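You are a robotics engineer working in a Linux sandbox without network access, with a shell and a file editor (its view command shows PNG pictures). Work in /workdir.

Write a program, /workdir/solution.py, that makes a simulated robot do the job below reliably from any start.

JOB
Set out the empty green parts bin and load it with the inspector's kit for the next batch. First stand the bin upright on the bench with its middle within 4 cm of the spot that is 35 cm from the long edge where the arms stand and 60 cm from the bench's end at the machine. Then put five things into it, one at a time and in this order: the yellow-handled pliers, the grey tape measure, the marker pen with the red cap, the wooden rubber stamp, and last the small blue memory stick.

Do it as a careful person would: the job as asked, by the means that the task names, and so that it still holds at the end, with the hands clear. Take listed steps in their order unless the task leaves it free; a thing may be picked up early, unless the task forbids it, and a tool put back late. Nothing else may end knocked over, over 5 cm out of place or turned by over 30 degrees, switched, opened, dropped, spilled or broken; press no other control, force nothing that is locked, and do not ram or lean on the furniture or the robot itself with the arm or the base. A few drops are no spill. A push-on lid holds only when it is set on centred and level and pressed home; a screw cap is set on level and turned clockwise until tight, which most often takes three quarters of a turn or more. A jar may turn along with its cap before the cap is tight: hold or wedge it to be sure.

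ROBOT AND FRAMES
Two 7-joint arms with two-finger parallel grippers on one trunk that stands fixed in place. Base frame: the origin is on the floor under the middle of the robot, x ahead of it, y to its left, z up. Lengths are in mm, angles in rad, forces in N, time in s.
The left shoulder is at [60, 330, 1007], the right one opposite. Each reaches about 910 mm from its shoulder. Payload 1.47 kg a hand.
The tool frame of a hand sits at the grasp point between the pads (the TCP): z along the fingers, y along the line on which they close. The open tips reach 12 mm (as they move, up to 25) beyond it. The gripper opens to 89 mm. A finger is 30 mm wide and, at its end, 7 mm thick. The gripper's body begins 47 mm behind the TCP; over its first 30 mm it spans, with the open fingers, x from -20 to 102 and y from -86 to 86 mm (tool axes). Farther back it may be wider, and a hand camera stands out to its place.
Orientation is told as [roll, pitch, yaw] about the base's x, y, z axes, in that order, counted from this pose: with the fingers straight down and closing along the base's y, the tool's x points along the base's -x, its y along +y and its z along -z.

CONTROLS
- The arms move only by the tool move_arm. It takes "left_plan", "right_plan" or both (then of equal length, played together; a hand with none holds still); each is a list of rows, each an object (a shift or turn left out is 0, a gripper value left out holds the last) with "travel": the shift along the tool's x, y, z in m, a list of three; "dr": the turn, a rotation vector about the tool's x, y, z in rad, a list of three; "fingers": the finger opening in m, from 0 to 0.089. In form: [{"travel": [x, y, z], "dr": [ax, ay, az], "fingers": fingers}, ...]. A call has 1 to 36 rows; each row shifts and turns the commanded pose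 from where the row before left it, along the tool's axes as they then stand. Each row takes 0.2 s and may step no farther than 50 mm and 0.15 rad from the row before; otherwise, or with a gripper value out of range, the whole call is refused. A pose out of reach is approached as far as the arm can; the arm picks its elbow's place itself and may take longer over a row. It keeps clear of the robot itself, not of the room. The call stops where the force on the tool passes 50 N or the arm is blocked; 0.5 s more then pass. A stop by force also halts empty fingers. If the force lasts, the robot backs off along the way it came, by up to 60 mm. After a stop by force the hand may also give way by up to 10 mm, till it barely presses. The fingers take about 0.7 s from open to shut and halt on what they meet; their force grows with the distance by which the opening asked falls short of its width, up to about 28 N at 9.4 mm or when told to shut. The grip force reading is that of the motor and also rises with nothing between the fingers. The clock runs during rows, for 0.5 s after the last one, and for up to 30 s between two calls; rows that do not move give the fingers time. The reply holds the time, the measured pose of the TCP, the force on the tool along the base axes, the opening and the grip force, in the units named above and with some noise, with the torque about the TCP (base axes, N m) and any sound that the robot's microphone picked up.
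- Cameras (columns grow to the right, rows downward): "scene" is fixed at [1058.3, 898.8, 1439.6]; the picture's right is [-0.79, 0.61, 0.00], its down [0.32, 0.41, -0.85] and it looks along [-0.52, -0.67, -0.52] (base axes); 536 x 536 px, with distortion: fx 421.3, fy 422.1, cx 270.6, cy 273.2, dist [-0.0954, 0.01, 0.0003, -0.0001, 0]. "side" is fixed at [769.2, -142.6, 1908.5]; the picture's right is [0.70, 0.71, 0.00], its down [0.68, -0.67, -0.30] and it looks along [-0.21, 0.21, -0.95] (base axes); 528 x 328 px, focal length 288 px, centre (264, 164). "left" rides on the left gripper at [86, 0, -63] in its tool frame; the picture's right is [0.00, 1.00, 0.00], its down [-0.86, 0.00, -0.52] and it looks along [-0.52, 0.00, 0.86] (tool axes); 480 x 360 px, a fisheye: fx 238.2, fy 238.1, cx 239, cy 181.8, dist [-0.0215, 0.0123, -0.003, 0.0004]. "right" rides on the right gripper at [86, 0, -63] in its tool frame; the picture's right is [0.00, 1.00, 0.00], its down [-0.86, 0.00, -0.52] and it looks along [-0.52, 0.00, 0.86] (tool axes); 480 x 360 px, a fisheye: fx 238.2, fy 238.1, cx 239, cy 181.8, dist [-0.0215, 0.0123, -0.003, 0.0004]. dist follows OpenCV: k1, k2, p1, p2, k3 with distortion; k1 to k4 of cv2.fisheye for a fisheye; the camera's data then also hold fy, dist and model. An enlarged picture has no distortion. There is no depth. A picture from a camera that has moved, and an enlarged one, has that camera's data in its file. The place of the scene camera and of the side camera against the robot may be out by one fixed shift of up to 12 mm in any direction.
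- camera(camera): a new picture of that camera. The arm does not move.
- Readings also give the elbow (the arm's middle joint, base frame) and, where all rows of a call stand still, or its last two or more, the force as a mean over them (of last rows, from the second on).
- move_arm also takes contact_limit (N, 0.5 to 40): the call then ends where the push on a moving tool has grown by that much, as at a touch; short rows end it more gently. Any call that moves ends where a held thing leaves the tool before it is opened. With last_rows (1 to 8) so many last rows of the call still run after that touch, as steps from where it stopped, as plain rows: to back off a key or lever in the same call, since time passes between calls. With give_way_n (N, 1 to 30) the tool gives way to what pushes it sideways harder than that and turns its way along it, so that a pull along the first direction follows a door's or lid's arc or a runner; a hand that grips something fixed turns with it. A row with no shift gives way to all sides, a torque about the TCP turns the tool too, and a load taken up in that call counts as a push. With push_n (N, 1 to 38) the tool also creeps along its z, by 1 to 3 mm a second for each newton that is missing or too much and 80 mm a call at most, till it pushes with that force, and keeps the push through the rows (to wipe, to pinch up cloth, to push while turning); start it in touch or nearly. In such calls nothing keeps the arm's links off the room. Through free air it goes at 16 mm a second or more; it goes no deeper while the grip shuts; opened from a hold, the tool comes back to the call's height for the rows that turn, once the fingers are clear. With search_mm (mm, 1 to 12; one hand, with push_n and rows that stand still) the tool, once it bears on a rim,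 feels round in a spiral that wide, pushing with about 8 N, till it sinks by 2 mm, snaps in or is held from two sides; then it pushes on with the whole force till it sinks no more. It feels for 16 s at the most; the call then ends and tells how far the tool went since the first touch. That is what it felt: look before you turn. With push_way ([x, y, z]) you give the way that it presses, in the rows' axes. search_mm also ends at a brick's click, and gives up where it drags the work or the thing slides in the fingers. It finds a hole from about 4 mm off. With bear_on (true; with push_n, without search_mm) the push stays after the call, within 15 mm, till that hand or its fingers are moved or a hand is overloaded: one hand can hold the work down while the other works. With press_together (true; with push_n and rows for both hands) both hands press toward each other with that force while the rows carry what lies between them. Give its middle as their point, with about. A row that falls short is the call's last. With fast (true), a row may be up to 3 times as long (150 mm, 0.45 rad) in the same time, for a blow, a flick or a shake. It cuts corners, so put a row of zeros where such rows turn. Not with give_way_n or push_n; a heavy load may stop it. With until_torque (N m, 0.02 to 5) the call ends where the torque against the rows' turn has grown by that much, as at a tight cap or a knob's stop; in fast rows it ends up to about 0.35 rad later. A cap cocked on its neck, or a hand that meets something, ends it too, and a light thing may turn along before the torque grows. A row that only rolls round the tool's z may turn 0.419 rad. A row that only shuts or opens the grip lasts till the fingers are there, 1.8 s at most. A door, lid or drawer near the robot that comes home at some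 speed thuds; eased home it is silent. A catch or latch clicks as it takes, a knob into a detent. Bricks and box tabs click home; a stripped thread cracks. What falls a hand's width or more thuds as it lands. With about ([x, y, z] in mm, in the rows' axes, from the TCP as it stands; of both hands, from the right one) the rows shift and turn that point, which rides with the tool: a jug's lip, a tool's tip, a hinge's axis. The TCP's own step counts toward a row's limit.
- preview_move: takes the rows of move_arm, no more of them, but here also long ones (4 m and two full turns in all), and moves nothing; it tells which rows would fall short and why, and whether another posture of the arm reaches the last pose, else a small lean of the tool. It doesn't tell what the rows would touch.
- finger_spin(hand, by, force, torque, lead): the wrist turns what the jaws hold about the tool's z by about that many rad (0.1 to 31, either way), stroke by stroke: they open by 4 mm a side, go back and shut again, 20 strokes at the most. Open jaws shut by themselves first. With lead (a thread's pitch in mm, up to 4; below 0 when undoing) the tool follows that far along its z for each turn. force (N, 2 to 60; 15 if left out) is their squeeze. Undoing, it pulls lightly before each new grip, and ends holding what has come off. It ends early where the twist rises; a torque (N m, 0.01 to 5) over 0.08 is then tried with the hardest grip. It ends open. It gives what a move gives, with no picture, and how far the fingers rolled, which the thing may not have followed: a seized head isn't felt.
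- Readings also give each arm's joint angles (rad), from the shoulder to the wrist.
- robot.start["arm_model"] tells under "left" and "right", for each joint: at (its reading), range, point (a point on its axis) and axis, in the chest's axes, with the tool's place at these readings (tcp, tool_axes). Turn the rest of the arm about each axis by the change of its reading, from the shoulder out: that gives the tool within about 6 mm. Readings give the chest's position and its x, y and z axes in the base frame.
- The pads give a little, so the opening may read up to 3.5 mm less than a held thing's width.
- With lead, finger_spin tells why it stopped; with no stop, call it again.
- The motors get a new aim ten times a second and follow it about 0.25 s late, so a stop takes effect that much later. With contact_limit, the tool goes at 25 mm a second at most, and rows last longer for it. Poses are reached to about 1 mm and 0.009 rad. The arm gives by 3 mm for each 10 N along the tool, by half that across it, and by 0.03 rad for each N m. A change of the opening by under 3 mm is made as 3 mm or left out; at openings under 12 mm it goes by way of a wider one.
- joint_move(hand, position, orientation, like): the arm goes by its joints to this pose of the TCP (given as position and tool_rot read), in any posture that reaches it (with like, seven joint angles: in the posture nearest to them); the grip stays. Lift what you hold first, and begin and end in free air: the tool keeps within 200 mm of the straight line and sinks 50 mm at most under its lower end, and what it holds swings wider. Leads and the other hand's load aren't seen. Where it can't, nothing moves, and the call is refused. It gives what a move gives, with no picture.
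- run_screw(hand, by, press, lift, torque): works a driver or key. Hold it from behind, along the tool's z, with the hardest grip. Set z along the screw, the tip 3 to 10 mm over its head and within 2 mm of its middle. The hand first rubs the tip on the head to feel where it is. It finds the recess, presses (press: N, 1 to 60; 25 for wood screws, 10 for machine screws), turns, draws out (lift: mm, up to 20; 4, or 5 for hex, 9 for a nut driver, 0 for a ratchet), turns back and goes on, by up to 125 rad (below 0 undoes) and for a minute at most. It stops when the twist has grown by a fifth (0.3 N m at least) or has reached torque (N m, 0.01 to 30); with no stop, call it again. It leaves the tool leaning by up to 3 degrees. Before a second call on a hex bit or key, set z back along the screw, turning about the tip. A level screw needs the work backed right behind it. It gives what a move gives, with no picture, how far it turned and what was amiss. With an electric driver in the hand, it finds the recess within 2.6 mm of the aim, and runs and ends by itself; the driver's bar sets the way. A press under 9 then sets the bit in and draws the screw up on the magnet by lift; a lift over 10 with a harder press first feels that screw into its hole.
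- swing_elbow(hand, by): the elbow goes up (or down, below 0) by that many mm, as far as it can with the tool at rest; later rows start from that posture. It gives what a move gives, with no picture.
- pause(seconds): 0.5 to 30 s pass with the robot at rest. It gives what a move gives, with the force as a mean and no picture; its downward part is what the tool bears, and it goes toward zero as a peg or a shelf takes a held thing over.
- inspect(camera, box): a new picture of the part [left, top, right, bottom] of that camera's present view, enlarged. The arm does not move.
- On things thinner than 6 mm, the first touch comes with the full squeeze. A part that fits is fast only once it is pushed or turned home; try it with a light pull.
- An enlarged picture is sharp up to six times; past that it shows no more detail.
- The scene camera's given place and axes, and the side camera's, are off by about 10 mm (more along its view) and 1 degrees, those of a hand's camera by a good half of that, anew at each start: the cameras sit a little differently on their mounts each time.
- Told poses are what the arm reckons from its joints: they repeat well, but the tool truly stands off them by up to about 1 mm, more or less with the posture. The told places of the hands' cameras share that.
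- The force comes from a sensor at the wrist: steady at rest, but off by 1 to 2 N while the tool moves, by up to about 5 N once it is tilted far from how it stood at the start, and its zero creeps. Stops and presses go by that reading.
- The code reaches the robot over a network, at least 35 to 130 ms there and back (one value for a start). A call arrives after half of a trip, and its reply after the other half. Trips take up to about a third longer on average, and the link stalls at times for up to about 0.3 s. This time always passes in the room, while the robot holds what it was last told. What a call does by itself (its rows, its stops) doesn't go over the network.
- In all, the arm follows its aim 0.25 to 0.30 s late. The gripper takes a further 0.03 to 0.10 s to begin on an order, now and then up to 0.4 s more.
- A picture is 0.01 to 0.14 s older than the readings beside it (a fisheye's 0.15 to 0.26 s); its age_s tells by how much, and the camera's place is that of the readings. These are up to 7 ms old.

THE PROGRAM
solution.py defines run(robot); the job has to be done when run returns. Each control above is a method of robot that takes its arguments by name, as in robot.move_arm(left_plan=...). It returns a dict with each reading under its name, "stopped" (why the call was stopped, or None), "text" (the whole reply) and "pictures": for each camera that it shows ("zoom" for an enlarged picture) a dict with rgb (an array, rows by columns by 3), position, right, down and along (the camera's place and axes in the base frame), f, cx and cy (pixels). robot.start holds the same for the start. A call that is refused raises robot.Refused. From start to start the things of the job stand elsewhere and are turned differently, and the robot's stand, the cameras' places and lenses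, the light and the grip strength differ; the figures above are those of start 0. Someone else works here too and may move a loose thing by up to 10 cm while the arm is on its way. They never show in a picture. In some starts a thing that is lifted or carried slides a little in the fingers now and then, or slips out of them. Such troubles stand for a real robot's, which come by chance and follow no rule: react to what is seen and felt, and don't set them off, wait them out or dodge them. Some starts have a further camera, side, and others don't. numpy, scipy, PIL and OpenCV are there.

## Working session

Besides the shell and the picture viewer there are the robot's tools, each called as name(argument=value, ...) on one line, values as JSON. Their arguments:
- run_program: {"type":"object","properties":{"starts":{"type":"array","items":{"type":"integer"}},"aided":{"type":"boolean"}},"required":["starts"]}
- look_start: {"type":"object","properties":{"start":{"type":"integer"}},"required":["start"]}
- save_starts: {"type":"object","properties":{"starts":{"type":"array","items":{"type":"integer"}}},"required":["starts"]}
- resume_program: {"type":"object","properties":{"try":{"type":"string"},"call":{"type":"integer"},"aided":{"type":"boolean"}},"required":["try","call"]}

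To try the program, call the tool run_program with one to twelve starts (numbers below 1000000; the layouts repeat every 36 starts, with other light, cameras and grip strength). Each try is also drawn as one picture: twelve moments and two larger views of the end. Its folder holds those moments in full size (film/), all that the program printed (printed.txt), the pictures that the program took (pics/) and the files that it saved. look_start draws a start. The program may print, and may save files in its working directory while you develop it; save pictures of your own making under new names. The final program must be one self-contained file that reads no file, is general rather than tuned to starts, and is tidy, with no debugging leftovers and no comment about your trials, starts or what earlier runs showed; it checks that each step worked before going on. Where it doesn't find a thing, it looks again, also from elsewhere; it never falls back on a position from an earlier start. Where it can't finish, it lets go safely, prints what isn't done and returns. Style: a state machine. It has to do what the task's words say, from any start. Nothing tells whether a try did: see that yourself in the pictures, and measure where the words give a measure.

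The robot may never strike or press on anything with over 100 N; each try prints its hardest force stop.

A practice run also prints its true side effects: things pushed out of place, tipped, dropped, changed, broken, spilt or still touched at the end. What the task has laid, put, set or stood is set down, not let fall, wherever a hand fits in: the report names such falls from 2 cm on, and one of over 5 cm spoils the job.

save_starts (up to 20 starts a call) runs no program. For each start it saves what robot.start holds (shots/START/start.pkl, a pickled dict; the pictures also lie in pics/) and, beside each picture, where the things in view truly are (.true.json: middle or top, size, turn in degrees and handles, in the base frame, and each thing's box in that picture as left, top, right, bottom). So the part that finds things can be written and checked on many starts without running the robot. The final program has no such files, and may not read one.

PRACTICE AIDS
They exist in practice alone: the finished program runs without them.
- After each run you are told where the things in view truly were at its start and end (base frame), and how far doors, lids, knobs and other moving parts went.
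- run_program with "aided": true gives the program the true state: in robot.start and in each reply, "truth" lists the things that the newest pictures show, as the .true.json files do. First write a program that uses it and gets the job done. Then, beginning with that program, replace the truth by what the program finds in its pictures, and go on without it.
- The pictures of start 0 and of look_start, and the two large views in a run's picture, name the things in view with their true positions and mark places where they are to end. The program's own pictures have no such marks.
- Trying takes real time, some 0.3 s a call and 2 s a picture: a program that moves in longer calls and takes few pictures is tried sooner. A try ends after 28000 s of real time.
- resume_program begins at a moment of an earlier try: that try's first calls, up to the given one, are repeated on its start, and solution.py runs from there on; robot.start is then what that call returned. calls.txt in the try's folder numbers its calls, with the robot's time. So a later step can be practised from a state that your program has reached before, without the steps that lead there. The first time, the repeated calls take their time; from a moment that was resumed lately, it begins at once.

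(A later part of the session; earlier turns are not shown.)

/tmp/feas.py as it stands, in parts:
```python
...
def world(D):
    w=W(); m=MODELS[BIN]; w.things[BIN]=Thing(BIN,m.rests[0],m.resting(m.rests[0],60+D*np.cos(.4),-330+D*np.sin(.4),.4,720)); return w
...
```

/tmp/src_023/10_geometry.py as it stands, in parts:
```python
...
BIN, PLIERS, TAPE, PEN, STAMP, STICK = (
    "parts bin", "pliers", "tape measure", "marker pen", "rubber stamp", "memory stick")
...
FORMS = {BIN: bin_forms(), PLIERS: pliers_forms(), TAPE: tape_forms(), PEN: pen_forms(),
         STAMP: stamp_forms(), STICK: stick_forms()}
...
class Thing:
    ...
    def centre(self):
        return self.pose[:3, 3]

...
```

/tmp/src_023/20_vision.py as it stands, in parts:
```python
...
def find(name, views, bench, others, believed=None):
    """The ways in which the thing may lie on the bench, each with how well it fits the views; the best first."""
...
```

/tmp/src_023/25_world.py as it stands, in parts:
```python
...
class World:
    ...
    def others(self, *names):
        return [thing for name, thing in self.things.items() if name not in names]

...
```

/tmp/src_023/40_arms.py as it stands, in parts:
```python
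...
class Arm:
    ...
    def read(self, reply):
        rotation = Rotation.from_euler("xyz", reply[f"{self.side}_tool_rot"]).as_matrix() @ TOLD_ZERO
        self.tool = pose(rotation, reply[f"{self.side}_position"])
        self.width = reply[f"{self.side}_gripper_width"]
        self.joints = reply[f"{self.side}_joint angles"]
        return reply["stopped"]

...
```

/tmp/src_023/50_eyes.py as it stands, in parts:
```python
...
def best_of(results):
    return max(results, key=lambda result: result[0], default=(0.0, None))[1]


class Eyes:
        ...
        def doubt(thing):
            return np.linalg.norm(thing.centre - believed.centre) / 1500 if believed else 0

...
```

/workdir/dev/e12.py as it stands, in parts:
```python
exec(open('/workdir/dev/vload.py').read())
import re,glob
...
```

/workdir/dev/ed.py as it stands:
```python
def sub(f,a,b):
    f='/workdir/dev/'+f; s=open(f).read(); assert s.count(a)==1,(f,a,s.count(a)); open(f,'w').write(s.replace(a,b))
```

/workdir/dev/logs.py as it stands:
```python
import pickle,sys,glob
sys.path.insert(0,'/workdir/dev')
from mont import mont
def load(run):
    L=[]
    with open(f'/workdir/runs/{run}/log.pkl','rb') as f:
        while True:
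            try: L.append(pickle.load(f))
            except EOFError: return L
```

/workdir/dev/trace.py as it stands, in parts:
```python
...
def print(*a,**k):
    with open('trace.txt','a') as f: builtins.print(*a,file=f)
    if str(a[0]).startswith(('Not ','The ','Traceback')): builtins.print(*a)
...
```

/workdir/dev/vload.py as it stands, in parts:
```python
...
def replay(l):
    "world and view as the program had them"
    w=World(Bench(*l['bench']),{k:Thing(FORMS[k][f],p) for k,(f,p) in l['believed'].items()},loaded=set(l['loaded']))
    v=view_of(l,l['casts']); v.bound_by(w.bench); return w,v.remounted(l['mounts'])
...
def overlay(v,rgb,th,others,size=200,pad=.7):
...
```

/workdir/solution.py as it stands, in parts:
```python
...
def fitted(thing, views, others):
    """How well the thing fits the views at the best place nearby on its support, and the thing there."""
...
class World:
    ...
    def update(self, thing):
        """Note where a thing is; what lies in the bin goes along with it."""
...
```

```bash
cd /workdir/dev; cat src/40_arms.py src/50_eyes.py
```

```text
# ---------------------------------------------------------------- moving

FREE_STEP, LOADED_STEP, CREEP_STEP, TURN_STEP, MOST_ROWS = 45.0, 30.0, 2.0, 0.13, 36
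MARGIN, HEADROOM = 22.0, 30.0  # kept on the way from other things, and over the bench
SAG = 22.0  # how far a load may slide down in the fingers
FORECOURT, ROUND_BIN = 40.0, 150.0  # a load passes this far before the bin, and this far beside its middle
TOUCH = 3.0  # N
INWARD = {"left": -1, "right": 1}
EASY_POSTURE = [0.0, 0.4, 0.0, 1.3, 0.0, 1.5, 0.0]


def station(side, radius, inward, height, spin=0.0, tilt=0.0):
    """A tool pose, told from the shoulder in the same way for both arms."""
    bearing = INWARD[side] * inward
    rotation = turn(Z, bearing + INWARD[side] * spin) @ FINGERS_DOWN @ turn(Y, tilt)
    return pose(rotation, SHOULDER[side] * (1, 1, 0) + radius * level(bearing) + height * Z)


PARKED = {side: station(side, 530, -0.1, 1150) for side in SHOULDER}
IN_THE_OPEN = {side: station(side, 530, 0.2, 1150) for side in SHOULDER}


def between(start, end, step):
    """Poses from after the start up to the end, none more than a row from the one before."""
    swing = Rotation.from_matrix(start[:3, :3].T @ end[:3, :3]).as_rotvec()
    shift = end[:3, 3] - start[:3, 3]
    count = int(max(np.linalg.norm(shift) / step, np.linalg.norm(swing) / TURN_STEP) - 1e-6) + 1
    share = np.arange(1, count + 1)[:, None] / count
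    return list(pose(start[:3, :3] @ Rotation.from_rotvec(share * swing).as_matrix(), start[:3, 3] + share * shift))


def across(side, start, end):
    """Tool poses from start to end, round the shoulder and with the wrist kept within its limits."""
    ends = np.stack([start, end])
    lean, spin = lean_and_spin(side, ends)
    offset = ends[:, :3, 3] - SHOULDER[side]
    stops = np.column_stack([np.hypot(offset[:, 0], offset[:, 1]), heading(offset), offset[:, 2], spin, lean])
    span = stops[1] - stops[0]
    count = int(max(np.linalg.norm(offset[1] - offset[0]) / 30, abs(span[3]) / 0.11, np.linalg.norm(span[4:]) / 0.11))
    stops = np.linspace(*stops, count + 2)
    position = SHOULDER[side] + stops[:, :1] * level(stops[:, 1]) + stops[:, 2:3] * Z
    return with_bent_wrist(side, tool_pose(side, position, stops[:, 4:], stops[:, 3]))


def lifted(side, path, hand, load, obstacles, floor):
    """The path, raised where the hand or its load would come too near to the bench or to other things.

    A load is kept low, with a margin that narrows toward the ends of its way.
    """
    lowest = place(path, np.vstack([hand, load]))[..., 2].min(-1)
    lifts = np.maximum(floor + HEADROOM - lowest, 0)
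    rows = np.arange(len(path))
    margins = np.minimum(7 + 2.5 * np.minimum(rows, rows[::-1]), MARGIN) if len(load) else MARGIN
    for _ in range(24):
        tools = within_reach(side, raised(path, lifts))
        points = np.concatenate([place(tools, hand), place(tools, load) - SAG * Z], -2)
        blocked = obstacles.clearance(points, MARGIN) < margins
        if not blocked.any():
            break
        lifts = lifts + 10 * blocked
    heights = maximum_filter1d(path[:, 2, 3] + lifts, 3)
    heights = np.minimum(np.maximum.accumulate(heights), np.maximum.accumulate(heights[::-1])[::-1])  # no dips
    return within_reach(side, raised(path, heights - path[:, 2, 3]))


def way_in(world, carry, start):
    """Two legs of tool poses: to the bin's low front, and in, just over the lip and the contents."""
    bin_pose = world.things[BIN].pose
    start, put, seat = (np.linalg.inv(bin_pose) @ each for each in (start, carry.put, carry.end))
    inside = pose(position=-Y * seat[1, 3]) @ put
    load = place(inside @ carry.hold, carry.thing.form.points)
    points = np.vstack([load, place(inside, hand_points(carry.grip.width))])
    by_wall = np.abs(points[:, 1]) > BIN_MOUTH - 15
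    sill = max([BIN_LIP] + [world.things[name].points[:, 2].max() - world.bench.top for name in world.loaded])
    lift = (np.where(by_wall, BIN_HEIGHT, sill) - BIN_HEIGHT / 2 - points[:, 2]).max() + HEADROOM
    before = pose(position=-X * (load[:, 0].max() + BIN_HALF[0] + FORECOURT)) @ inside
    corner = pose(start[:3, :3], (min(start[0, 3], before[0, 3]), np.clip(start[1, 3], -ROUND_BIN, ROUND_BIN), start[2, 3]))
    return [bin_pose @ np.stack(leg) for leg in ([corner, before, raised(before, lift)], [raised(inside, lift)])]


def row(start, end):
    change = np.linalg.inv(start) @ end
    return {"travel": (change[:3, 3] / 1000).tolist(), "dr": Rotation.from_matrix(change[:3, :3]).as_rotvec().tolist()}


class Arm:
    def __init__(self, robot, side):
        self.robot, self.side = robot, side
        self.read(robot.start)

    def read(self, reply):
        rotation = Rotation.from_euler("xyz", reply[f"{self.side}_tool_rot"]).as_matrix() @ TOLD_ZERO
        self.tool = pose(rotation, reply[f"{self.side}_position"])
        self.width = reply[f"{self.side}_gripper_width"]
        self.joints = reply[f"{self.side}_joint angles"]
        return reply["stopped"]

    @property
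    def points(self):
        return hand_points(float(np.clip(round(self.width), 0, FULL_OPEN)))

    @property
    def twisted(self):
        """Whether the upper arm has rolled, or the wrist flipped, so that a joint may soon meet its limit."""
        return abs(self.joints[2]) > 1.0 or (abs(self.joints[4]) > 1.0 and self.joints[5] < 0)

    def play(self, rows, **limits):
        return self.read(self.robot.move_arm(**{f"{self.side}_plan": rows}, **limits))

    def move(self, path, step=FREE_STEP, **limits):
        """Go through the poses. Returns why the arm stopped on the way, or None."""
        path = list(path)
        while path:
            path = [fine for a, b in zip([self.tool] + path, path) for fine in between(a, b, step)]
            part, path = path[:MOST_ROWS], path[MOST_ROWS:]
            stopped = self.play([row(a, b) for a, b in zip([self.tool] + part, part)], **limits)
            if stopped:
                return stopped
        return None

    def arrive(self, path, step=FREE_STEP):
        """Go through the poses and true up the last. Tells whether the tool got there."""
        if self.move(path, step):
            return False
        if not close(self.tool, path[-1], 1.2, 0.012):
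            self.move(path[-1:], step)
        return close(self.tool, path[-1], 8, 0.05)

    def take_easy_posture(self, end):
        """Go to a pose in free air by the joints, so that each ends far from its limits."""
        orientation = Rotation.from_matrix(end[:3, :3] @ TOLD_ZERO).as_euler("xyz")
        with suppress(self.robot.Refused):
            self.read(self.robot.joint_move(hand=self.side, position=end[:3, 3].tolist(),
                                            orientation=orientation.tolist(), like=EASY_POSTURE))

    def lower(self, end, beyond, touch):
        """Go over a pose, straight down to it and `beyond`, but stop at a touch. Returns why it stopped, or None."""
        height = max(self.tool[2, 3] - end[2, 3], 0)
        approach = within_reach(self.side, raised(end, np.linspace(height, min(height, 12), 2 + int(height / 40))))
        return self.move(approach, contact_limit=touch) or self.move([raised(end, -beyond)], CREEP_STEP, contact_limit=touch)

    def rise(self, height, **limits):
        return self.move(within_reach(self.side, raised(self.tool, np.array([5, 15, height]))), LOADED_STEP, **limits)

    def open_to(self, opening):
        return self.play([{"fingers": min(opening, FULL_OPEN) / 1000}])

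    def picture(self):
        """A picture of the hand's camera, taken once the arm is at rest, with the hand's pose and opening."""
        self.read(self.robot.pause(seconds=0.5))
        return self.robot.camera(camera=self.side)["pictures"][self.side], self.tool, self.width


class Arms(dict):
    """Both arms, by their sides, and their ways over the bench."""

    def __init__(self, robot, world):
        super().__init__({side: Arm(robot, side) for side in SHOULDER})
        self.world = world

    def go(self, side, end):
        """Take an empty hand to a pose; the other arm makes room. Tells whether it got there."""
        self.park("left" if side == "right" else "right")
        if self[side].twisted:
            self.travel(side, IN_THE_OPEN[side])
            if close(self[side].tool, IN_THE_OPEN[side], 160, 1.0):
                self[side].take_easy_posture(IN_THE_OPEN[side])
        return self.travel(side, end)

    def travel(self, side, end):
        arm, world = self[side], self.world
        path = across(side, arm.tool, end)
        if world.bench:
            path = lifted(side, path, arm.points, np.zeros((0, 3)), world.obstacles(), world.bench.top)
            if world.obstacles().clearance(place(end, arm.points)) > 5:
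                path = [*path, within_reach(side, end)]
        return arm.arrive(path)

    def bring(self, carry, stops):
        """Take a load through the stops, or over them where that is clearer. Tells whether it got there."""
        arm, world = self[carry.side], self.world
        path = np.vstack([across(carry.side, start, end) for start, end in zip([arm.tool, *stops], stops)])
        load, obstacles = place(carry.hold, carry.thing.form.points), world.obstacles(world.riding_with(carry.thing.name))
        return arm.arrive(lifted(carry.side, path, arm.points, load, obstacles, world.bench.top), LOADED_STEP)

    def park(self, side):
        if not close(self[side].tool, PARKED[side], 30, 0.3):
            self.travel(side, PARKED[side])
# ---------------------------------------------------------------- looking

# Stations from which the bench is seen; the first four make the survey.
LOOKOUTS = ((560, 0.0, 1060, -1.72, 0.1), (640, 0.15, 1060, 0, 0.5), (720, 0.3, 1000, 0, 0.8),
            (560, 0.33, 1060, 1.72, 0.1), (620, 0.55, 1040, 0, 0.4), (680, -0.05, 1000, 0, 0.55))
OVERHEAD = 330.0  # the camera's height over the bench for a look at one thing
SEEN, GLIMPSED = 0.6, 0.4  # the least agreement for a clear sight of a thing, and for a poor one
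CLOSE_BY = 450.0
MOST_FALSE_ALARMS = 2


def overhead(side, target, top):
    """The tool pose from which the hand's camera looks down on a place."""
    radius, bearing = distance_from(side, target), heading(target - SHOULDER[side])
    rotation = turn(Z, bearing) @ FINGERS_DOWN @ turn(Y, np.interp(radius, (450, 720), (0, CAMERA_LEAN)))
    camera = SHOULDER[side] * (1, 1, 0) + max(radius, 640) * level(bearing) + (top + OVERHEAD) * Z
    return within_reach(side, pose(rotation, camera - rotation @ CAMERA_PLACE))


def best_of(results):
    return max(results, key=lambda result: result[0], default=(0.0, None))[1]


class Eyes:
    """Keeps the world up to date by the hands' cameras."""

    def __init__(self, world, arms):
        self.world, self.arms = world, arms
        self.casts, self.mounts = {}, {}
        self.false_alarms = Counter()
        self.obscure = set()  # things of which no clear sight is to be had where they lie

    def view(self, side):
        view = View(side, *self.arms[side].picture(), self.casts[side])
        view.bound_by(self.world.bench)
        return view.remounted(self.mounts)

    def survey(self, lookouts):
        """Measure the bench, the cameras' true places and what stands on the bench. Tells whether the bench showed."""
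        views = []
        for side, arm in self.arms.items():
            shots = []
            for lookout in lookouts:
                self.arms.go(side, station(side, *lookout))
                shots.append(arm.picture())
            self.casts[side] = colour_cast([shot[0] for shot in shots])
            views += [View(side, *shot, self.casts[side]) for shot in shots]
        bench = bench_at(views, bench_height(views) - 8)  # most of the detail is a little above the top
        for _ in range(2):
            if bench:
                self.mounts, rise = calibrate(views, self.glimpse_all(views, bench, 0.25))
                views = [view.remounted(self.mounts) for view in views]
                bench = bench_at(views, bench.top + rise)
        if not bench:
            return False
        things = self.glimpse_all(views, bench, GLIMPSED)
        self.world.bench, self.world.clutter = bench, clutter(views, bench, things)
        for thing in things:
            self.world.update(thing)
        self.world.doubted = set(FORMS) - set(self.world.things)
        return True

    @staticmethod
    def glimpse_all(views, bench, least):
        for view in views:
            view.bound_by(bench)
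        things = []
        for name in FORMS:
            thing = best_of(result for result in find(name, views, bench, things) if result[0] > least)
            things += [thing] if thing else []
        return things

    def recognise(self, name, view):
        """Note where a thing is, if the view shows it well enough. Returns it, or None."""
        world, believed = self.world, self.world.things.get(name)

        def seen(score, thing):
            stowed = world.over_bin(thing.centre) and name not in world.fallen
            excused = stowed or (name in self.obscure and doubt(thing) < 0.15)
            return score > (GLIMPSED if excused and name != BIN else SEEN) and np.linalg.norm(thing.centre - view.eye) < CLOSE_BY

        def doubt(thing):
            return np.linalg.norm(thing.centre - believed.centre) / 1500 if believed else 0

        results = find(name, [view], world.bench, world.others(name), believed)
        thing = best_of((score - doubt(thing), thing) for score, thing in results if seen(score, thing))
        if thing:
            world.update(thing)
            world.doubted.discard(name)
        return thing

    def has_moved(self, thing, view, others):
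        """Whether the view shows that a thing is no longer where it was."""
        share = Sighting(thing, view, view.hiding(thing, others)).overlap()[1]
        if share < (0.4 if thing.name == BIN else 0.75) or np.linalg.norm(thing.centre - view.eye) > CLOSE_BY:
            return False
        score, seen = fitted(thing, [view], others)
        return score < 0.3 or not seen.matches(thing, 14, 0.4)

    def look(self, side, name):
        """Look for a thing from where the hand is, and doubt the others that aren't in their places."""
        view, world = self.view(side), self.world
        thing = self.recognise(name, view)
        if thing and world.in_bin(name):
            self.recognise(BIN, view)
        for other in world.others(name):
            if self.false_alarms[other.name] < MOST_FALSE_ALARMS and self.has_moved(other, view, world.others(other.name)):
                world.doubted.add(other.name)
        return thing

    def bin_has_moved(self, carry):
        """Look past the load at the bin."""
        load = carry.thing.at(self.arms[carry.side].tool @ carry.hold)
        others = self.world.others(BIN, load.name) + [load]
        return (self.false_alarms[BIN] < MOST_FALSE_ALARMS
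                and self.has_moved(self.world.things[BIN], self.view(carry.side), others))

    def look_down(self, side, name, target):
        self.arms.go(side, overhead(side, target, self.world.bench.top))
        self.arms[side].open_to(FULL_OPEN)
        return self.look(side, name)

    def search(self, side, name):
        """Go through the lookouts, and look down on each place where a thing may be. Returns it, or None."""
        world, checked = self.world, []
        for lookout in reversed(LOOKOUTS):
            self.arms.go(side, station(side, *lookout))
            for score, glimpse in find(name, [self.view(side)], world.bench, world.others(name)):
                if score > GLIMPSED and all(np.linalg.norm(glimpse.centre - other) > 80 for other in checked):
                    checked.append(glimpse.centre)
                    thing = self.look_down(side, name, glimpse.centre)
                    if thing:
                        return thing
        return None

    def locate(self, name, first_side):
        """Look down on the place where a thing should be, then search, then make do with a poor sight of it."""
        believed, sides = self.world.things.get(name), sorted(SHOULDER, key=lambda side: side != first_side)
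        if believed:
            sides.sort(key=lambda side: max(distance_from(side, believed.centre), 900))

        def look_there():
            return believed and any(self.look_down(side, name, believed.centre) for side in sides)

        self.obscure.discard(name)
        if not look_there() and not any(self.search(side, name) for side in sides):
            self.obscure.add(name)
            look_there()
        return None if name in self.world.doubted else self.world.things[name]
```

```bash
cd /workdir/dev; cat src/60_job.py; cat trace.py truth.py drop.py plan1.py brief.sh
```

```text
# ---------------------------------------------------------------- the state machine

MOST_PLANS = 14  # for each thing
MOST_DIVERSIONS = 4  # for each carry
WIDTH_LEEWAY = (-5.0, 10.0)  # of the opening, while a thing is held
SHUT = 1.0  # the most that empty fingers read
EARLY_TOUCH = 34.0  # a load that touches higher than this over its place has met something else


class State(Enum):
    SURVEY = auto()
    CHECK = auto()
    PLAN = auto()
    APPROACH = auto()
    GRASP = auto()
    CARRY = auto()
    SET_DOWN = auto()
    DIVERT = auto()
    GIVE_UP = auto()
    FINISH = auto()
    DONE = auto()


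class Job:
    """Each state's method does its step and returns the next state."""

    def __init__(self, robot):
        self.robot, self.world = robot, World()
        self.arms = Arms(robot, self.world)
        self.eyes = Eyes(self.world, self.arms)
        self.carry, self.holding, self.diversions = None, False, 0
        self.plans = Counter()
        self.trouble = None

    def run(self):
        steps = {State.SURVEY: self.survey, State.CHECK: self.check, State.PLAN: self.plan,
                 State.APPROACH: self.approach, State.GRASP: self.grasp, State.CARRY: self.transport,
                 State.SET_DOWN: self.set_down, State.DIVERT: self.divert, State.GIVE_UP: self.give_up,
                 State.FINISH: self.finish}
        state = State.SURVEY
        while state is not State.DONE:
            try:
                state = steps[state]()
            except self.robot.Refused as refusal:
                state = State.DONE if state is State.FINISH else self.fail(f"a call was refused ({refusal})")

    # ---- helpers

    @property
    def arm(self):
        return self.arms[self.carry.side]

    def fail(self, trouble):
        if self.trouble:
            return State.FINISH
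        self.trouble = trouble
        return State.GIVE_UP

    def bin_placed(self):
        world = self.world
        if not world.loader or BIN in world.fallen:
            return False
        off_spot = np.linalg.norm((world.things[BIN].centre - world.bench.spot)[:2])
        leeway = (25, 0.3) if world.loaded else (10, 0.15)
        return off_spot < SPOT_TOLERANCE - 7 and world.things[BIN].matches(world.bin_target(), *leeway)

    def undone(self):
        set_down = self.world.loaded - self.world.fallen
        return [BIN] * (not self.bin_placed()) + [name for name in KIT if name not in set_down]

    def held_as_planned(self):
        low, high = WIDTH_LEEWAY
        width = self.carry.grip.width
        return max(width + low, SHUT) < self.arm.width < width + high

    def still_held(self):
        """A load that has only slid in the fingers keeps them from shutting."""
        if not self.held_as_planned():
            self.arm.open_to(0)
        return self.arm.width > SHUT

    def withdraw(self):
        """Rise from a thing with a light hand; then it has to be looked at."""
        self.holding = False
        self.world.doubted.add(self.carry.thing.name)
        if self.arm.rise(HOVER, contact_limit=2 * TOUCH):
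            self.arm.open_to(self.arm.width + RELEASE_GAP)
            self.arm.rise(HOVER, contact_limit=6 * TOUCH)
        return State.CHECK

    def note_load_below(self):
        """Suppose that the load comes to rest straight under its place in the hand."""
        load, form = self.carry.thing.at(self.arm.tool @ self.carry.hold), self.carry.end_form
        support = self.world.bench.support(load.name, load.centre, self.world.others(load.name))
        self.world.update(Thing(form, form.resting(*load.centre[:2], Thing(form, load.pose).yaw, support)))

    def let_go(self):
        self.note_load_below()
        self.world.fallen.discard(self.carry.thing.name)
        self.arm.open_to(self.arm.width + RELEASE_GAP + 2)
        return self.withdraw()

    def lost(self):
        name = self.carry.thing.name
        print(f"The {name} slipped out of the fingers.")
        self.note_load_below()
        self.world.loaded.discard(name)
        self.world.fallen.add(name)
        return self.withdraw()

    # ---- states

    def survey(self):
        for side, arm in self.arms.items():
            arm.take_easy_posture(PARKED[side])
        if self.eyes.survey(LOOKOUTS[:4]) or self.eyes.survey(LOOKOUTS):
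            return State.CHECK
        return self.fail("the bench's edges can't be seen")

    def check(self):
        """Find each thing whose place is in doubt."""
        world = self.world
        for name in [name for name in FORMS if name in world.doubted]:
            believed = world.things.get(name)
            thing = self.eyes.locate(name, self.carry.side if self.carry else "right")
            if not thing and not world.in_bin(name):
                return self.fail(f"the {name} can't be found")
            if not thing:
                print(f"The {name} was left in the bin, but is hidden there.")
                world.doubted.discard(name)
            handled = self.carry and self.carry.thing.name == name
            if not thing or (believed and not handled and thing.matches(believed, 10, 0.3)):
                self.eyes.false_alarms[name] += 1
        return State.PLAN

    def plan(self):
        world = self.world
        if not world.loader:
            world.choose_loader()
        undone = self.undone()
        name = undone[0] if undone else None
        self.plans[name] += 1
        if self.plans[name] > MOST_PLANS:
            return self.fail(f"the {name or 'last check'} took too many tries")
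        if world.doubted:
            return State.CHECK
        if not undone:
            return State.FINISH
        carry = choose_carry(world, name)
        if world.in_bin(name) and (not carry or self.plans[name] > MOST_PLANS / 2):
            print(f"The {name} fell into the bin, and the hand can't take it up there to set it down properly.")
            world.fallen.discard(name)
            return State.PLAN
        if not carry:
            return self.fail(f"there is no clear way to carry the {name}")
        self.carry, self.diversions = carry, 0
        return State.APPROACH

    def approach(self):
        """Hover over the thing and look whether the plan still fits it."""
        carry, name = self.carry, self.carry.thing.name
        arrived = self.arms.go(carry.side, raised(carry.pick, HOVER))
        self.arm.open_to(FULL_OPEN)
        if not arrived:
            self.world.shunned.append(carry.pick)
        seen = arrived and self.eyes.look(carry.side, name)
        if not seen:
            self.world.doubted.add(name)
        if self.world.doubted or not seen.matches(carry.thing, 10, 0.12):
            return State.PLAN
        self.carry = replace(carry, thing=seen)
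        return State.GRASP

    def grasp(self):
        arm, carry = self.arm, self.carry
        pick, flat = carry.pick, carry.grip.low < 4
        arm.open_to(approach_opening(carry.grip))
        arm.arrive([within_reach(arm.side, raised(pick, max(arm.tool[2, 3] - pick[2, 3], 0)))])
        # Flat things are taken just over the top, which the tips feel for first.
        tips_high = place(pick, arm.points)[:, 2].min() - self.world.bench.top if flat else 0.0
        touched = arm.lower(raised(pick, -tips_high), 7.0 * flat, TOUCH)
        if arm.tool[2, 3] > pick[2, 3] - tips_high + 5:
            self.world.shunned.append(pick)
            return self.withdraw()
        arm.move([raised(arm.tool, max(tips_high, 1.0)) if touched else pick])
        arm.open_to(0)
        if carry.thing.form.ajar or not self.held_as_planned():
            arm.open_to(approach_opening(carry.grip))
            return self.withdraw()
        self.holding = True
        return State.CARRY

    def transport(self):
        """Carry the load to over its place; before it goes into the bin, look whether that is still there."""
        carry = self.carry
        stopped = self.arm.rise(20)
        for stops in way_in(self.world, carry, self.arm.tool) if carry.into_bin else [[carry.put]]:
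            arrived = not stopped and self.arms.bring(carry, stops)
            if not self.still_held():
                return self.lost()
            if not arrived:
                return State.DIVERT
            if carry.into_bin and self.eyes.bin_has_moved(carry):
                self.world.doubted.add(BIN)
                return State.DIVERT
        return State.SET_DOWN

    def set_down(self):
        arm, carry = self.arm, self.carry
        arm.lower(carry.put, 24 if carry.into_bin else 10, WEIGHT[carry.thing.name] + 2)
        if not self.still_held():
            return self.lost()
        if arm.tool[2, 3] - carry.put[2, 3] > EARLY_TOUCH:
            return State.DIVERT
        arm.move([raised(arm.tool, -0.7)])
        return self.let_go()

    def divert(self):
        """The load can't be set down as planned: try another seat in the bin, or else put it back."""
        carry, world = self.carry, self.world
        self.diversions += 1
        if self.diversions > MOST_DIVERSIONS:
            return self.fail(f"the {carry.thing.name} can't be set down anywhere")
        if not world.doubted:
            world.shunned.append(carry.put)
        self.carry = replace(carry, end=gripped(carry.thing.pose, carry.grip), final=False)
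        if carry.into_bin and not world.doubted and self.diversions < MOST_DIVERSIONS - 1:
            self.carry = cheapest([Planner(world, carry.thing.name).to_seat(carry.grip, carry.hold)]) or self.carry
        return State.CARRY

    def give_up(self):
        """Lower what is held till it bears on something, and let go of it."""
        if self.holding:
            height = place(self.arm.tool @ self.carry.hold, self.carry.thing.form.points)[:, 2].min() - self.world.bench.top
            self.arm.lower(raised(self.arm.tool, -height), 5, WEIGHT[self.carry.thing.name] + 2)
            self.arm.open_to(self.arm.width + RELEASE_GAP + 2)
            self.withdraw()
        return State.FINISH

    def finish(self):
        if self.trouble:
            steps = ["standing the bin on its spot" if name == BIN else f"loading the {name}" for name in self.undone()]
            print(f"Not finished, since {self.trouble}. Not done: {', '.join(steps) or 'the last check'}.")
        else:
            print("The bin stands on its spot, with the kit in it.")
        for side in self.arms:
            self.arms.park(side)
        return State.DONE


def run(robot):
    Job(robot).run()
import builtins,pickle,time,traceback
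_CLK=[0,0]; _TRUTH={}; _FRESH=[]; _JOB=[None]
def print(*a,**k):
    with open('trace.txt','a') as f: builtins.print(*a,file=f)
    if str(a[0]).startswith(('Not ','The ','Traceback')): builtins.print(*a)
def _sh(n): return n.split()[-1]
def _fi(t): return FORMS[t.name].index(t.form)
def _err(th):
    t=_TRUTH.get(th.name)
    if not t or th.name not in _FRESH: return ''
    tr=truth_thing(t); d=th.centre-tr.centre; a=wrap(th.yaw-tr.yaw)
    if th.name in(TAPE,STAMP,STICK): a=wrap(2*a)/2
    if th.name==STICK: d=min((d,d-13*level(tr.yaw)),key=np.linalg.norm)
    return f"err({d[0]:.1f},{d[1]:.1f},{np.degrees(a):.0f}) tilt{t['tilt']}"+(' BAD' if np.hypot(*d[:2])>7 or abs(a)>.15 else '')
def _trace():
    for n in ('survey','plan','approach','grasp','transport','set_down','check','divert','give_up','finish'):
        f=getattr(Job,n)
        def g(self,f=f,n=n):
            _JOB[0]=self; t0=time.process_time(); r=f(self); c=self.carry; x=''
            if n=='survey' and self.world.bench:
                w=self.world; x=f"top {w.bench.top:.1f} spot {np.round(w.bench.spot,1)} yaw {w.bench.yaw:.4f} clutter {len(w.clutter)} doubted {w.doubted}\n"+'\n'.join(f"   {_sh(k)} f{_fi(t)} {np.round(t.centre)} {np.degrees(t.yaw):.0f} {_err(t)}" for k,t in w.things.items())
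                x+='\n   mounts '+str({k:np.round(v*[1,1,1,1e3,1e3,1e3],1) for k,v in self.eyes.mounts.items()})
            if c is not None:
                a=self.arm
                if n in('plan','divert') and r in(State.APPROACH,State.CARRY): x=f"{_sh(c.thing.name)} f{_fi(c.thing)} {c.side} w{c.grip.width} final={c.final} cost {c.cost:.1f} from {np.round(c.thing.centre)} to {np.round(c.end[:3,3])}"
                if n=='grasp': x=f"width {a.width} off {np.round(a.tool[:3,3]-c.pick[:3,3],1)}"
                if n=='transport' and r is not State.SET_DOWN: x=f"width {a.width} off {np.round(a.tool[:3,3]-c.put[:3,3],1)}"
            if r is State.CHECK and n=='plan': x=str(self.world.doubted)
            if n=='finish' and self.world.bench and BIN in self.world.things: x=f"bin {np.round(self.world.things[BIN].centre,1)} spot {np.round(self.world.bench.spot,1)} loaded {len(self.world.loaded)}"
            if x or (n,r.name) not in(('approach','GRASP'),('check','PLAN'),('transport','SET_DOWN'),('set_down','CHECK')): print(f"[{_CLK[0]:.0f}s #{_CLK[1]}] {n}->{r.name} {x} cpu{time.process_time()-t0:.0f}")
            return r
        setattr(Job,n,g)
    rd=Arm.read
    def read(self,reply):
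        s=rd(self,reply); _CLK[0]=reply['clock']; self.last=reply
        with open('joints.txt','a') as f: builtins.print(_CLK[1],self.side,np.round(self.tool[:3,3]),'spin %.2f'%lean_and_spin(self.side,self.tool)[1],'lean',np.round(lean_and_spin(self.side,self.tool)[0],2),reply[self.side+'_joint angles'],file=f)
        if s and 'changed by as m' not in s: print('   stop',self.side,np.round(self.tool[:3,3],1),s[:90],reply[self.side+'_ft_force'])
        if 'ound' in reply['text']: print('   SOUND',[l for l in reply['text'].splitlines() if 'ound' in l])
        return s
    Arm.read=read
    lg=Job.let_go
    def let_go(self):
        print('   let go at',np.round(self.arm.tool[:3,3]-self.carry.put[:3,3],1),'w',self.arm.width); return lg(self)
    Job.let_go=let_go
    ar=Arm.arrive
    def arrive(self,path,*a):
        ok=ar(self,path,*a)
        if not ok: print('   NOT ARRIVED',np.round(path[-1][:3,3]),np.round(self.tool[:3,3]),self.joints)
        return ok
    Arm.arrive=arrive
    te=Arm.take_easy_posture
    def take(self,end):
        j=self.joints; te(self,end); print('   posture',self.side,j,'->',self.joints,np.round(self.tool[:3,3]))
    Arm.take_easy_posture=take
    pc=Arm.picture
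    def picture(self):
        pic,tool,width=pc(self); j=_JOB[0]; w=j.world; st=[f.name for f in traceback.extract_stack()]
        tag=next((t for t in('survey','bin_has_moved','look_down','locate','approach') if t in st),'?')
        rec=dict(tag=tag,side=self.side,pic=pic,truth=dict(_TRUTH),fresh=list(_FRESH),tool=tool,width=width,call=_CLK[1],name=j.carry.thing.name if j.carry else None,hold=j.carry.hold if j.holding else None,
                 believed={k:(_fi(t),t.pose) for k,t in w.things.items()},loaded=set(w.loaded),doubted=set(w.doubted),casts=dict(j.eyes.casts),mounts=dict(j.eyes.mounts),bench=w.bench and (w.bench.top,w.bench.corner,w.bench.yaw))
        with open('log.pkl','ab') as f: pickle.dump(rec,f)
        _N[0]+=1
        return pic,tool,width
    Arm.picture=picture
    global find
    fd=find
    def find(*a,**k):
        r=fd(*a,**k); _RES[:]=r; return r
    rc=Eyes.recognise
    def recognise(self,name,view):
        b=self.world.things.get(name); th=rc(self,name,view); R=sorted(_RES,key=lambda r:-r[0])
        if th:
            rival=[s for s,t in R if np.linalg.norm(t.centre-th.centre)>25]; sc=next(s for s,t in R if t is th)
            print(f"   see{_N[0]-1} {_sh(name)} f{_fi(th)} {sc:.2f} (rival {max(rival,default=0):.2f}) {np.round(th.centre)}"+(f" moved {np.linalg.norm(th.centre-b.centre):.1f} {abs(wrap(th.yaw-b.yaw)):.2f}" if b else ''),'in' if self.world.in_bin(name) else '',_err(th))
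        else: print(f"   see{_N[0]-1} {_sh(name)} NOT SEEN",[(round(s,2),_fi(t),np.round(t.centre)) for s,t in R[:2]],_TRUTH.get(name,{}).get('centre'))
        return th
    Eyes.recognise=recognise
    hm=Eyes.has_moved
    def has_moved(self,thing,view,others):
        r=hm(self,thing,view,others)
        if r: sc,th=fitted(thing,[view],others); print(f"   see{_N[0]-1} DOUBT {_sh(thing.name)} {sc:.2f} {np.round(th.centre-thing.centre)} {wrap(th.yaw-thing.yaw):.2f}",_err(thing))
        return r
    Eyes.has_moved=has_moved
_N=[0]; _RES=[]; _trace()
class _Count:
    def __init__(s,r): s._r=r
    def __getattr__(s,k):
        v=getattr(s._r,k)
        if callable(v) and k!='Refused':
            def f(*a,**kw):
                _CLK[1]+=1
                try: r=v(*a,**kw)
                except Exception as e: print('   REFUSED',k,e); raise
                if k=='camera' and 'truth' in r:
                    _TRUTH.update({t['name']:t for t in r['truth']}); _FRESH[:]=[t['name'] for t in r['truth']]
                return r
            return f
        return v
_run=run
def run(robot): _run(_Count(robot))
np.set_printoptions(suppress=True,linewidth=200)
def truth_thing(t,top=720.):
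    m=FORMS[t["name"]][int(t["name"] in(STICK,STAMP,TAPE) and 75<t["tilt"]<105)]; yaw=np.radians(t['yaw']+(90 if t['name']==BIN else 0))
    c=np.array(t['centre'],float)
    if t['name']==PLIERS: c=c+level(yaw+np.pi/2)*8*(1 if t['tilt']<90 else -1)
    if t['name']==STICK: c=c-level(yaw)*6.5
    return Thing(m,m.resting(c[0],c[1],yaw,top))
def truth_bench(t):
    return Bench(720.,np.array([t['top'][0]-160-350,t['top'][1]-85-600,720.]),0.)
def truth_world(n):
    import json,glob
    w=World()
    for f in sorted(glob.glob(f'/workdir/shots/{n}/pics/*.true.json')):
        for t in json.load(open(f))['things']:
            if t['name']=='robot bench': w.bench=truth_bench(t)
            elif t['name'] in FORMS: w.things[t['name']]=truth_thing(t)
    w.choose_loader(); return w
import json,os
_DROPS={}
def _drop():
    br=Arms.bring; ar=Arm.arrive; st={}
    def bring(self,carry,stops):
        key=(_sh(carry.thing.name),'rest' if not carry.final else 'in' if carry.into_bin and len(stops)==1 else 'way')
        st['f']=_DROPS[key].pop(0) if _DROPS.get(key) else None
        return br(self,carry,stops)
    def arrive(self,path,*a):
        f=st.pop('f',None)
        if f is None: return ar(self,path,*a)
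        self.move(list(path)[:max(1,round(f*len(path)))],*a); c=_JOB[0].carry; B=_JOB[0].world.things[BIN]; p=self.tool@c.hold
        print('   DROP at',f,'bin frame',np.round(place(np.linalg.inv(B.pose),p[None,:3,3])[0,:2]),'h',round(place(p,c.thing.form.points)[:,2].min()-720))
        self.open_to(self.width+8); self.open_to(0); return False
    Arms.bring=bring; Arm.arrive=arrive
_drop()
_run2=run
def run(robot):
    rng=np.random.default_rng(int(abs(robot.start['left_position'][0]*1000+robot.start['right_position'][1]*10)))
    exec(_DROPPLAN); _run2(robot)
_DROPPLAN='''
_DROPS.update({('pliers','in'):[rng.uniform(.1,.6)],('measure','way'):[rng.uniform(.3,1)],('pen','way'):[rng.uniform(.3,1)],('stamp','way'):[rng.uniform(.3,1)],('stick','way'):[rng.uniform(.3,1)]})
'''
# brief.sh run-prefix : the unusual lines of each trace
for d in /workdir/runs/$1*; do echo "== $(basename $d) $(grep -c 'plan->APPROACH' $d/trace.txt) plans"; grep -E "DROP|BAD|DOUBT|NOT SEEN|stop |REFUSED|SOUND|DIVERT|GIVE|Not fin|hidden|fell|approach->PLAN|grasp->CHECK|Traceback| 0\.[0-6][0-9] \(rival|let go at \[.* [1-9][0-9]\.[0-9]*\]|cost [1-9][0-9]\.| f[1-9] |doubted \{" $d/trace.txt | sed 's/np.float64//g; s/array//g; s/stopped in row/row/; s/the held thing left the tool.*/LEFT/' | cut -c1-${2:-150}; done
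```

```bash
cd /workdir/dev; cat vload.py; cat vshow.py | head -40; ls ../runs/026_start325/pics | tail -20
```

```text
import sys,glob,os,time,pickle
for f in('src/10_geometry','src/20_vision','src/25_world','src/22_survey','src/30_planner','src/40_arms','src/50_eyes','truth'): exec(compile(open(f'/workdir/dev/{f}.py').read(),f,'exec'))
from logs import load,mont
np.set_printoptions(suppress=True,linewidth=170,precision=2)
def runs_of(*pre): return [os.path.basename(os.path.dirname(p)) for p in sorted(glob.glob('/workdir/runs/0*/log.pkl')) if os.path.basename(os.path.dirname(p))[:3] in pre]
def casts(L): return {s:colour_cast([l['pic'] for l in L if l['tag']=='survey' and l['side']==s]) for s in SHOULDER}
def view_of(l,C): return View(l['side'],l['pic'],l['tool'],l['width'],C[l['side']])
def replay(l):
    "world and view as the program had them"
    w=World(Bench(*l['bench']),{k:Thing(FORMS[k][f],p) for k,(f,p) in l['believed'].items()},loaded=set(l['loaded']))
    v=view_of(l,l['casts']); v.bound_by(w.bench); return w,v.remounted(l['mounts'])
PAL={'red':(255,0,0),'wood':(255,140,0),'yellow':(255,255,0),'green':(0,200,0),'blue':(0,80,255),'dark':(255,0,255)}
def paint(v,rgb):
    im=(rgb*.6).astype(np.uint8)
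    for c,k in PAL.items(): im[v.mask(c)]=k
    cs,_=cv2.findContours(v.blind.astype(np.uint8),cv2.RETR_LIST,cv2.CHAIN_APPROX_NONE); cv2.drawContours(im,cs,-1,(0,255,255),1)
    return im
def overlay(v,rgb,th,others,size=200,pad=.7):
    s=Sighting(th,v,v.hiding(th,others)); px=v.pixels(th.points); c=(px.min(0)+px.max(0))/2; h=np.ptp(px,axis=0).max()*pad; k=size/2/h
    M=np.array([[k,0,size/2-c[0]*k],[0,k,size/2-c[1]*k]]); im=cv2.warpAffine(rgb,M,(size,size),flags=cv2.INTER_CUBIC)
    im=(255*(im/255.)**.7).astype(np.uint8)
    m=cv2.warpAffine(v.mask(COLOUR[th.name]).astype(np.uint8)*255,M,(size,size))>127
    cv2.drawContours(im,cv2.findContours(m.astype(np.uint8),cv2.RETR_LIST,cv2.CHAIN_APPROX_NONE)[0],-1,(0,255,255),1)
    for p in (v.pixels(place(th.pose,s.edge_points()))-c)*k+size/2: cv2.circle(im,tuple(int(round(x)) for x in p),1,(255,0,255),-1)
    return im
# vshow.py name 'statements' run:idx ...
__name__='x'; exec(open('/workdir/dev/vreg.py').read())
n=[n for n in FORMS if n.split()[-1]==sys.argv[1]][0]; exec(sys.argv[2]); ims=[]
for a in sys.argv[3:]:
    r,i=a.split(':'); r='0'+r.replace('_','_start') if len(r.split('_')[0])==2 else r; l=load(r)[int(i)]; w,v=replay(l)
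    R=sorted(find(n,[v],w.bench,w.others(n),w.things.get(n)),key=lambda r:-r[0]); th=truth_of(l,n,w) if n in l['fresh'] else R[0][1]
    im=overlay(v,l['pic']['rgb'],th,w.others(n),250,1.1); cv2.putText(im,a+' %.2f'%R[0][0],(2,14),0,.5,(255,255,0),1); ims.append(im)
    print(a,th.centre.round(),[(round(float(s),2),FORMS[n].index(t.form),t.centre.round().tolist()) for s,t in R[:3]])
while len(ims)%5: ims.append(ims[0]*0)
cv2.imwrite('/tmp/m.png',np.vstack([np.hstack(ims[k:k+5]) for k in range(0,len(ims),5)])[...,::-1])
283_right.json
283_right.png
287_right.json
287_right.png
292_right.json
292_right.png
310_right.json
310_right.png
315_right.json
315_right.png
330_right.json
330_right.png
334_right.json
334_right.png
344_right.json
344_right.png
347_right.json
347_right.png
357_right.json
357_right.png
```

```bash
cd /workdir/dev; cat > e16.py <<'E'
__name__='x'; exec(open('/workdir/dev/vload.py').read())
L=load('026_start325'); ims=[]
for i in (32,34,35,36,40):
    l=L[i]; w,v=replay(l); n=STICK
    R=find(n,[v],w.bench,w.others(n),w.things.get(n))
    print(i,[(round(float(s),2),FORMS[n].index(t.form),t.centre.round().tolist()) for s,t in R[:4]], l['truth'][n]['centre'],l['truth'][n]['yaw'])
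    col=[]
    for f in (0,1):
        th=next(t for s,t in R if t.form is FORMS[n][f]); col.append(overlay(v,l['pic']['rgb'],th,w.others(n),240,1.1))
    ims.append(np.vstack(col))
cv2.imwrite('/tmp/m.png',np.hstack(ims)[...,::-1])
E
OMP_NUM_THREADS=1 python e16.py
```

```text
32 [(0.99, 0, [770.0, -203.0, 725.0]), (0.98, 0, [770.0, -203.0, 725.0]), (0.98, 0, [770.0, -203.0, 725.0]), (0.97, 0, [770.0, -203.0, 725.0])] [774.0, -204.0, 724.0] -12.0
34 [(0.86, 1, [766.0, -203.0, 729.0]), (0.86, 1, [766.0, -203.0, 729.0]), (0.86, 1, [766.0, -203.0, 729.0]), (0.86, 0, [767.0, -200.0, 725.0])] [774.0, -204.0, 724.0] -12.0
35 [(0.93, 0, [767.0, -203.0, 725.0]), (0.93, 0, [767.0, -203.0, 725.0]), (0.93, 0, [767.0, -203.0, 725.0]), (0.93, 0, [767.0, -203.0, 725.0])] [774.0, -204.0, 724.0] -12.0
36 [(0.86, 1, [766.0, -203.0, 729.0]), (0.86, 1, [766.0, -203.0, 729.0]), (0.86, 1, [766.0, -203.0, 729.0]), (0.86, 0, [767.0, -200.0, 725.0])] [774.0, -204.0, 724.0] -12.0
40 [(0.98, 0, [770.0, -203.0, 725.0]), (0.98, 0, [770.0, -203.0, 725.0]), (0.98, 0, [770.0, -203.0, 725.0]), (0.93, 0, [770.0, -203.0, 725.0])] [774.0, -204.0, 724.0] -12.0
```

View /tmp/m.png

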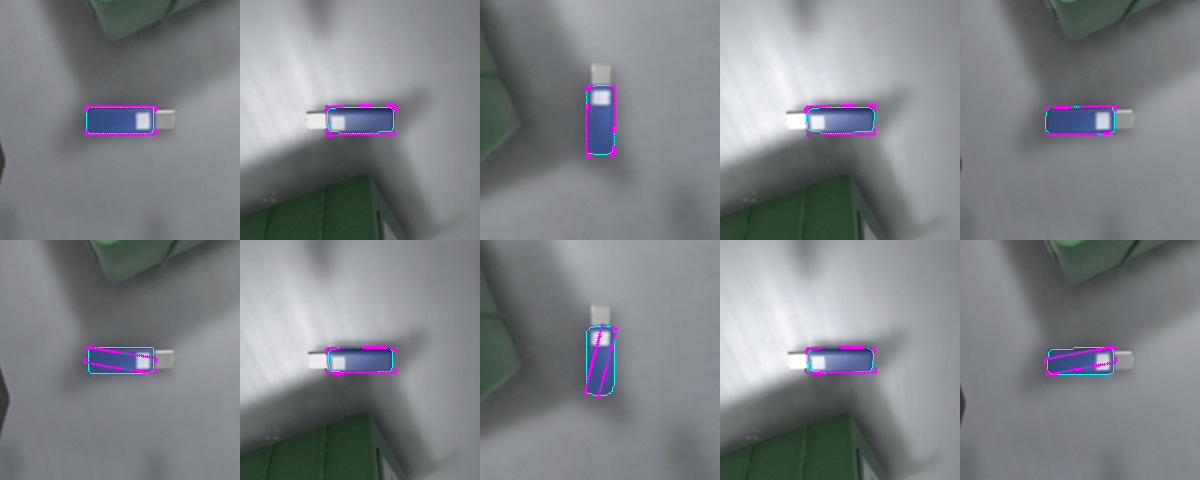

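```bash
cd /workdir/dev; cp -r src /tmp/src_026; python - <<'E'
from ed import sub
sub('src/50_eyes.py','''        self.obscure = set()  # things of which no clear sight is to be had where they lie
''','''        self.obscure = set()  # things of which no clear sight is to be had where they lie
        self.last_views = {}  # in which each thing was last recognised
''')
sub('src/50_eyes.py','''        if thing:
            world.update(thing)
            world.doubted.discard(name)
        return thing
''','''        if not thing:
            return None
        undisturbed = name in self.last_views and name not in world.doubted and doubt(thing) < 0.01
        if undisturbed and thing.form is not believed.form:  # from some sides, two forms look alike
            thing = best_of(fitted(each, [self.last_views[name], view], world.others(name)) for each in (thing, believed))
        self.last_views[name] = view
        world.update(thing)
        world.doubted.discard(name)
        return thing
''')
sub('src/60_job.py','MOST_PLANS = 14','MOST_PLANS = 20')
E
cat > e16.py <<'E'
__name__='x'; exec(open('/workdir/dev/vload.py').read())
L=load('026_start325'); n=STICK
for a,b in ((32,34),(34,35),(35,36)):
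    w,v=replay(L[b]); _,v0=replay(L[a]); R=find(n,[v],w.bench,w.others(n),w.things.get(n))
    print(a,b,[(round(float(s),2),FORMS[n].index(t.form),t.centre.round().tolist()) for s,t in [fitted(e,[v0,v],w.others(n)) for e in (R[0][1],w.things[n])]])
E
OMP_NUM_THREADS=1 python e16.py; ./build.sh; python - <<'E'
import ast,re
s=open('/workdir/solution.py').read(); t=ast.parse(s)
names=set()
for n in ast.walk(t):
    if isinstance(n,(ast.FunctionDef,ast.ClassDef)): names.add(n.name)
    elif isinstance(n,ast.Name) and isinstance(n.ctx,ast.Store): names.add(n.id)
    elif isinstance(n,ast.Attribute) and isinstance(n.ctx,ast.Store): names.add(n.attr)
    elif isinstance(n,ast.alias): names.add(n.asname or n.name)
    elif isinstance(n,ast.arg): names.add(n.arg)
print([n for n in names if len(re.findall(r'\b'+n+r'\b',s))<2])
for i,l in enumerate(s.splitlines(),1):
    if len(l)>120: print(i,len(l),l.strip()[:60])
E
```

```text
32 34 [(0.72, 1, [769.0, -204.0, 729.0]), (0.81, 0, [769.0, -202.0, 725.0])]
34 35 [(0.77, 0, [767.0, -202.0, 725.0]), (0.71, 1, [768.0, -203.0, 729.0])]
35 36 [(0.71, 1, [768.0, -203.0, 729.0]), (0.76, 0, [767.0, -202.0, 725.0])]
1914 ../solution.py
['__post_init__']
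337 122 side_view = [(half + 4, tip - 42), (half + 17, tip - 42), kn
417 126 rows.append((x, y, np.cos(np.radians(angle)), np.sin(np.radi
671 130 misses, *stepped = [np.concatenate([sighting.misses(points) 
734 121 pool = sorted((guess for view in views for guess in guesses(
1002 121 return min((carry for carry in carries if carry and carry.co
1145 126 best, value = minimise(lambda facing, slide, tilt: cost(hold
1392 124 corner = pose(start[:3, :3], (min(start[0, 3], before[0, 3])
1455 125 return self.move(approach, contact_limit=touch) or self.move
1498 122 load, obstacles = place(carry.hold, carry.thing.form.points)
1586 129 return score > (GLIMPSED if excused and name != BIN else SEE
1597 122 thing = best_of(fitted(each, [self.last_views[name], view], 
1618 123 if self.false_alarms[other.name] < MOST_FALSE_ALARMS and sel
1896 124 height = place(self.arm.tool @ self.carry.hold, self.carry.t
```

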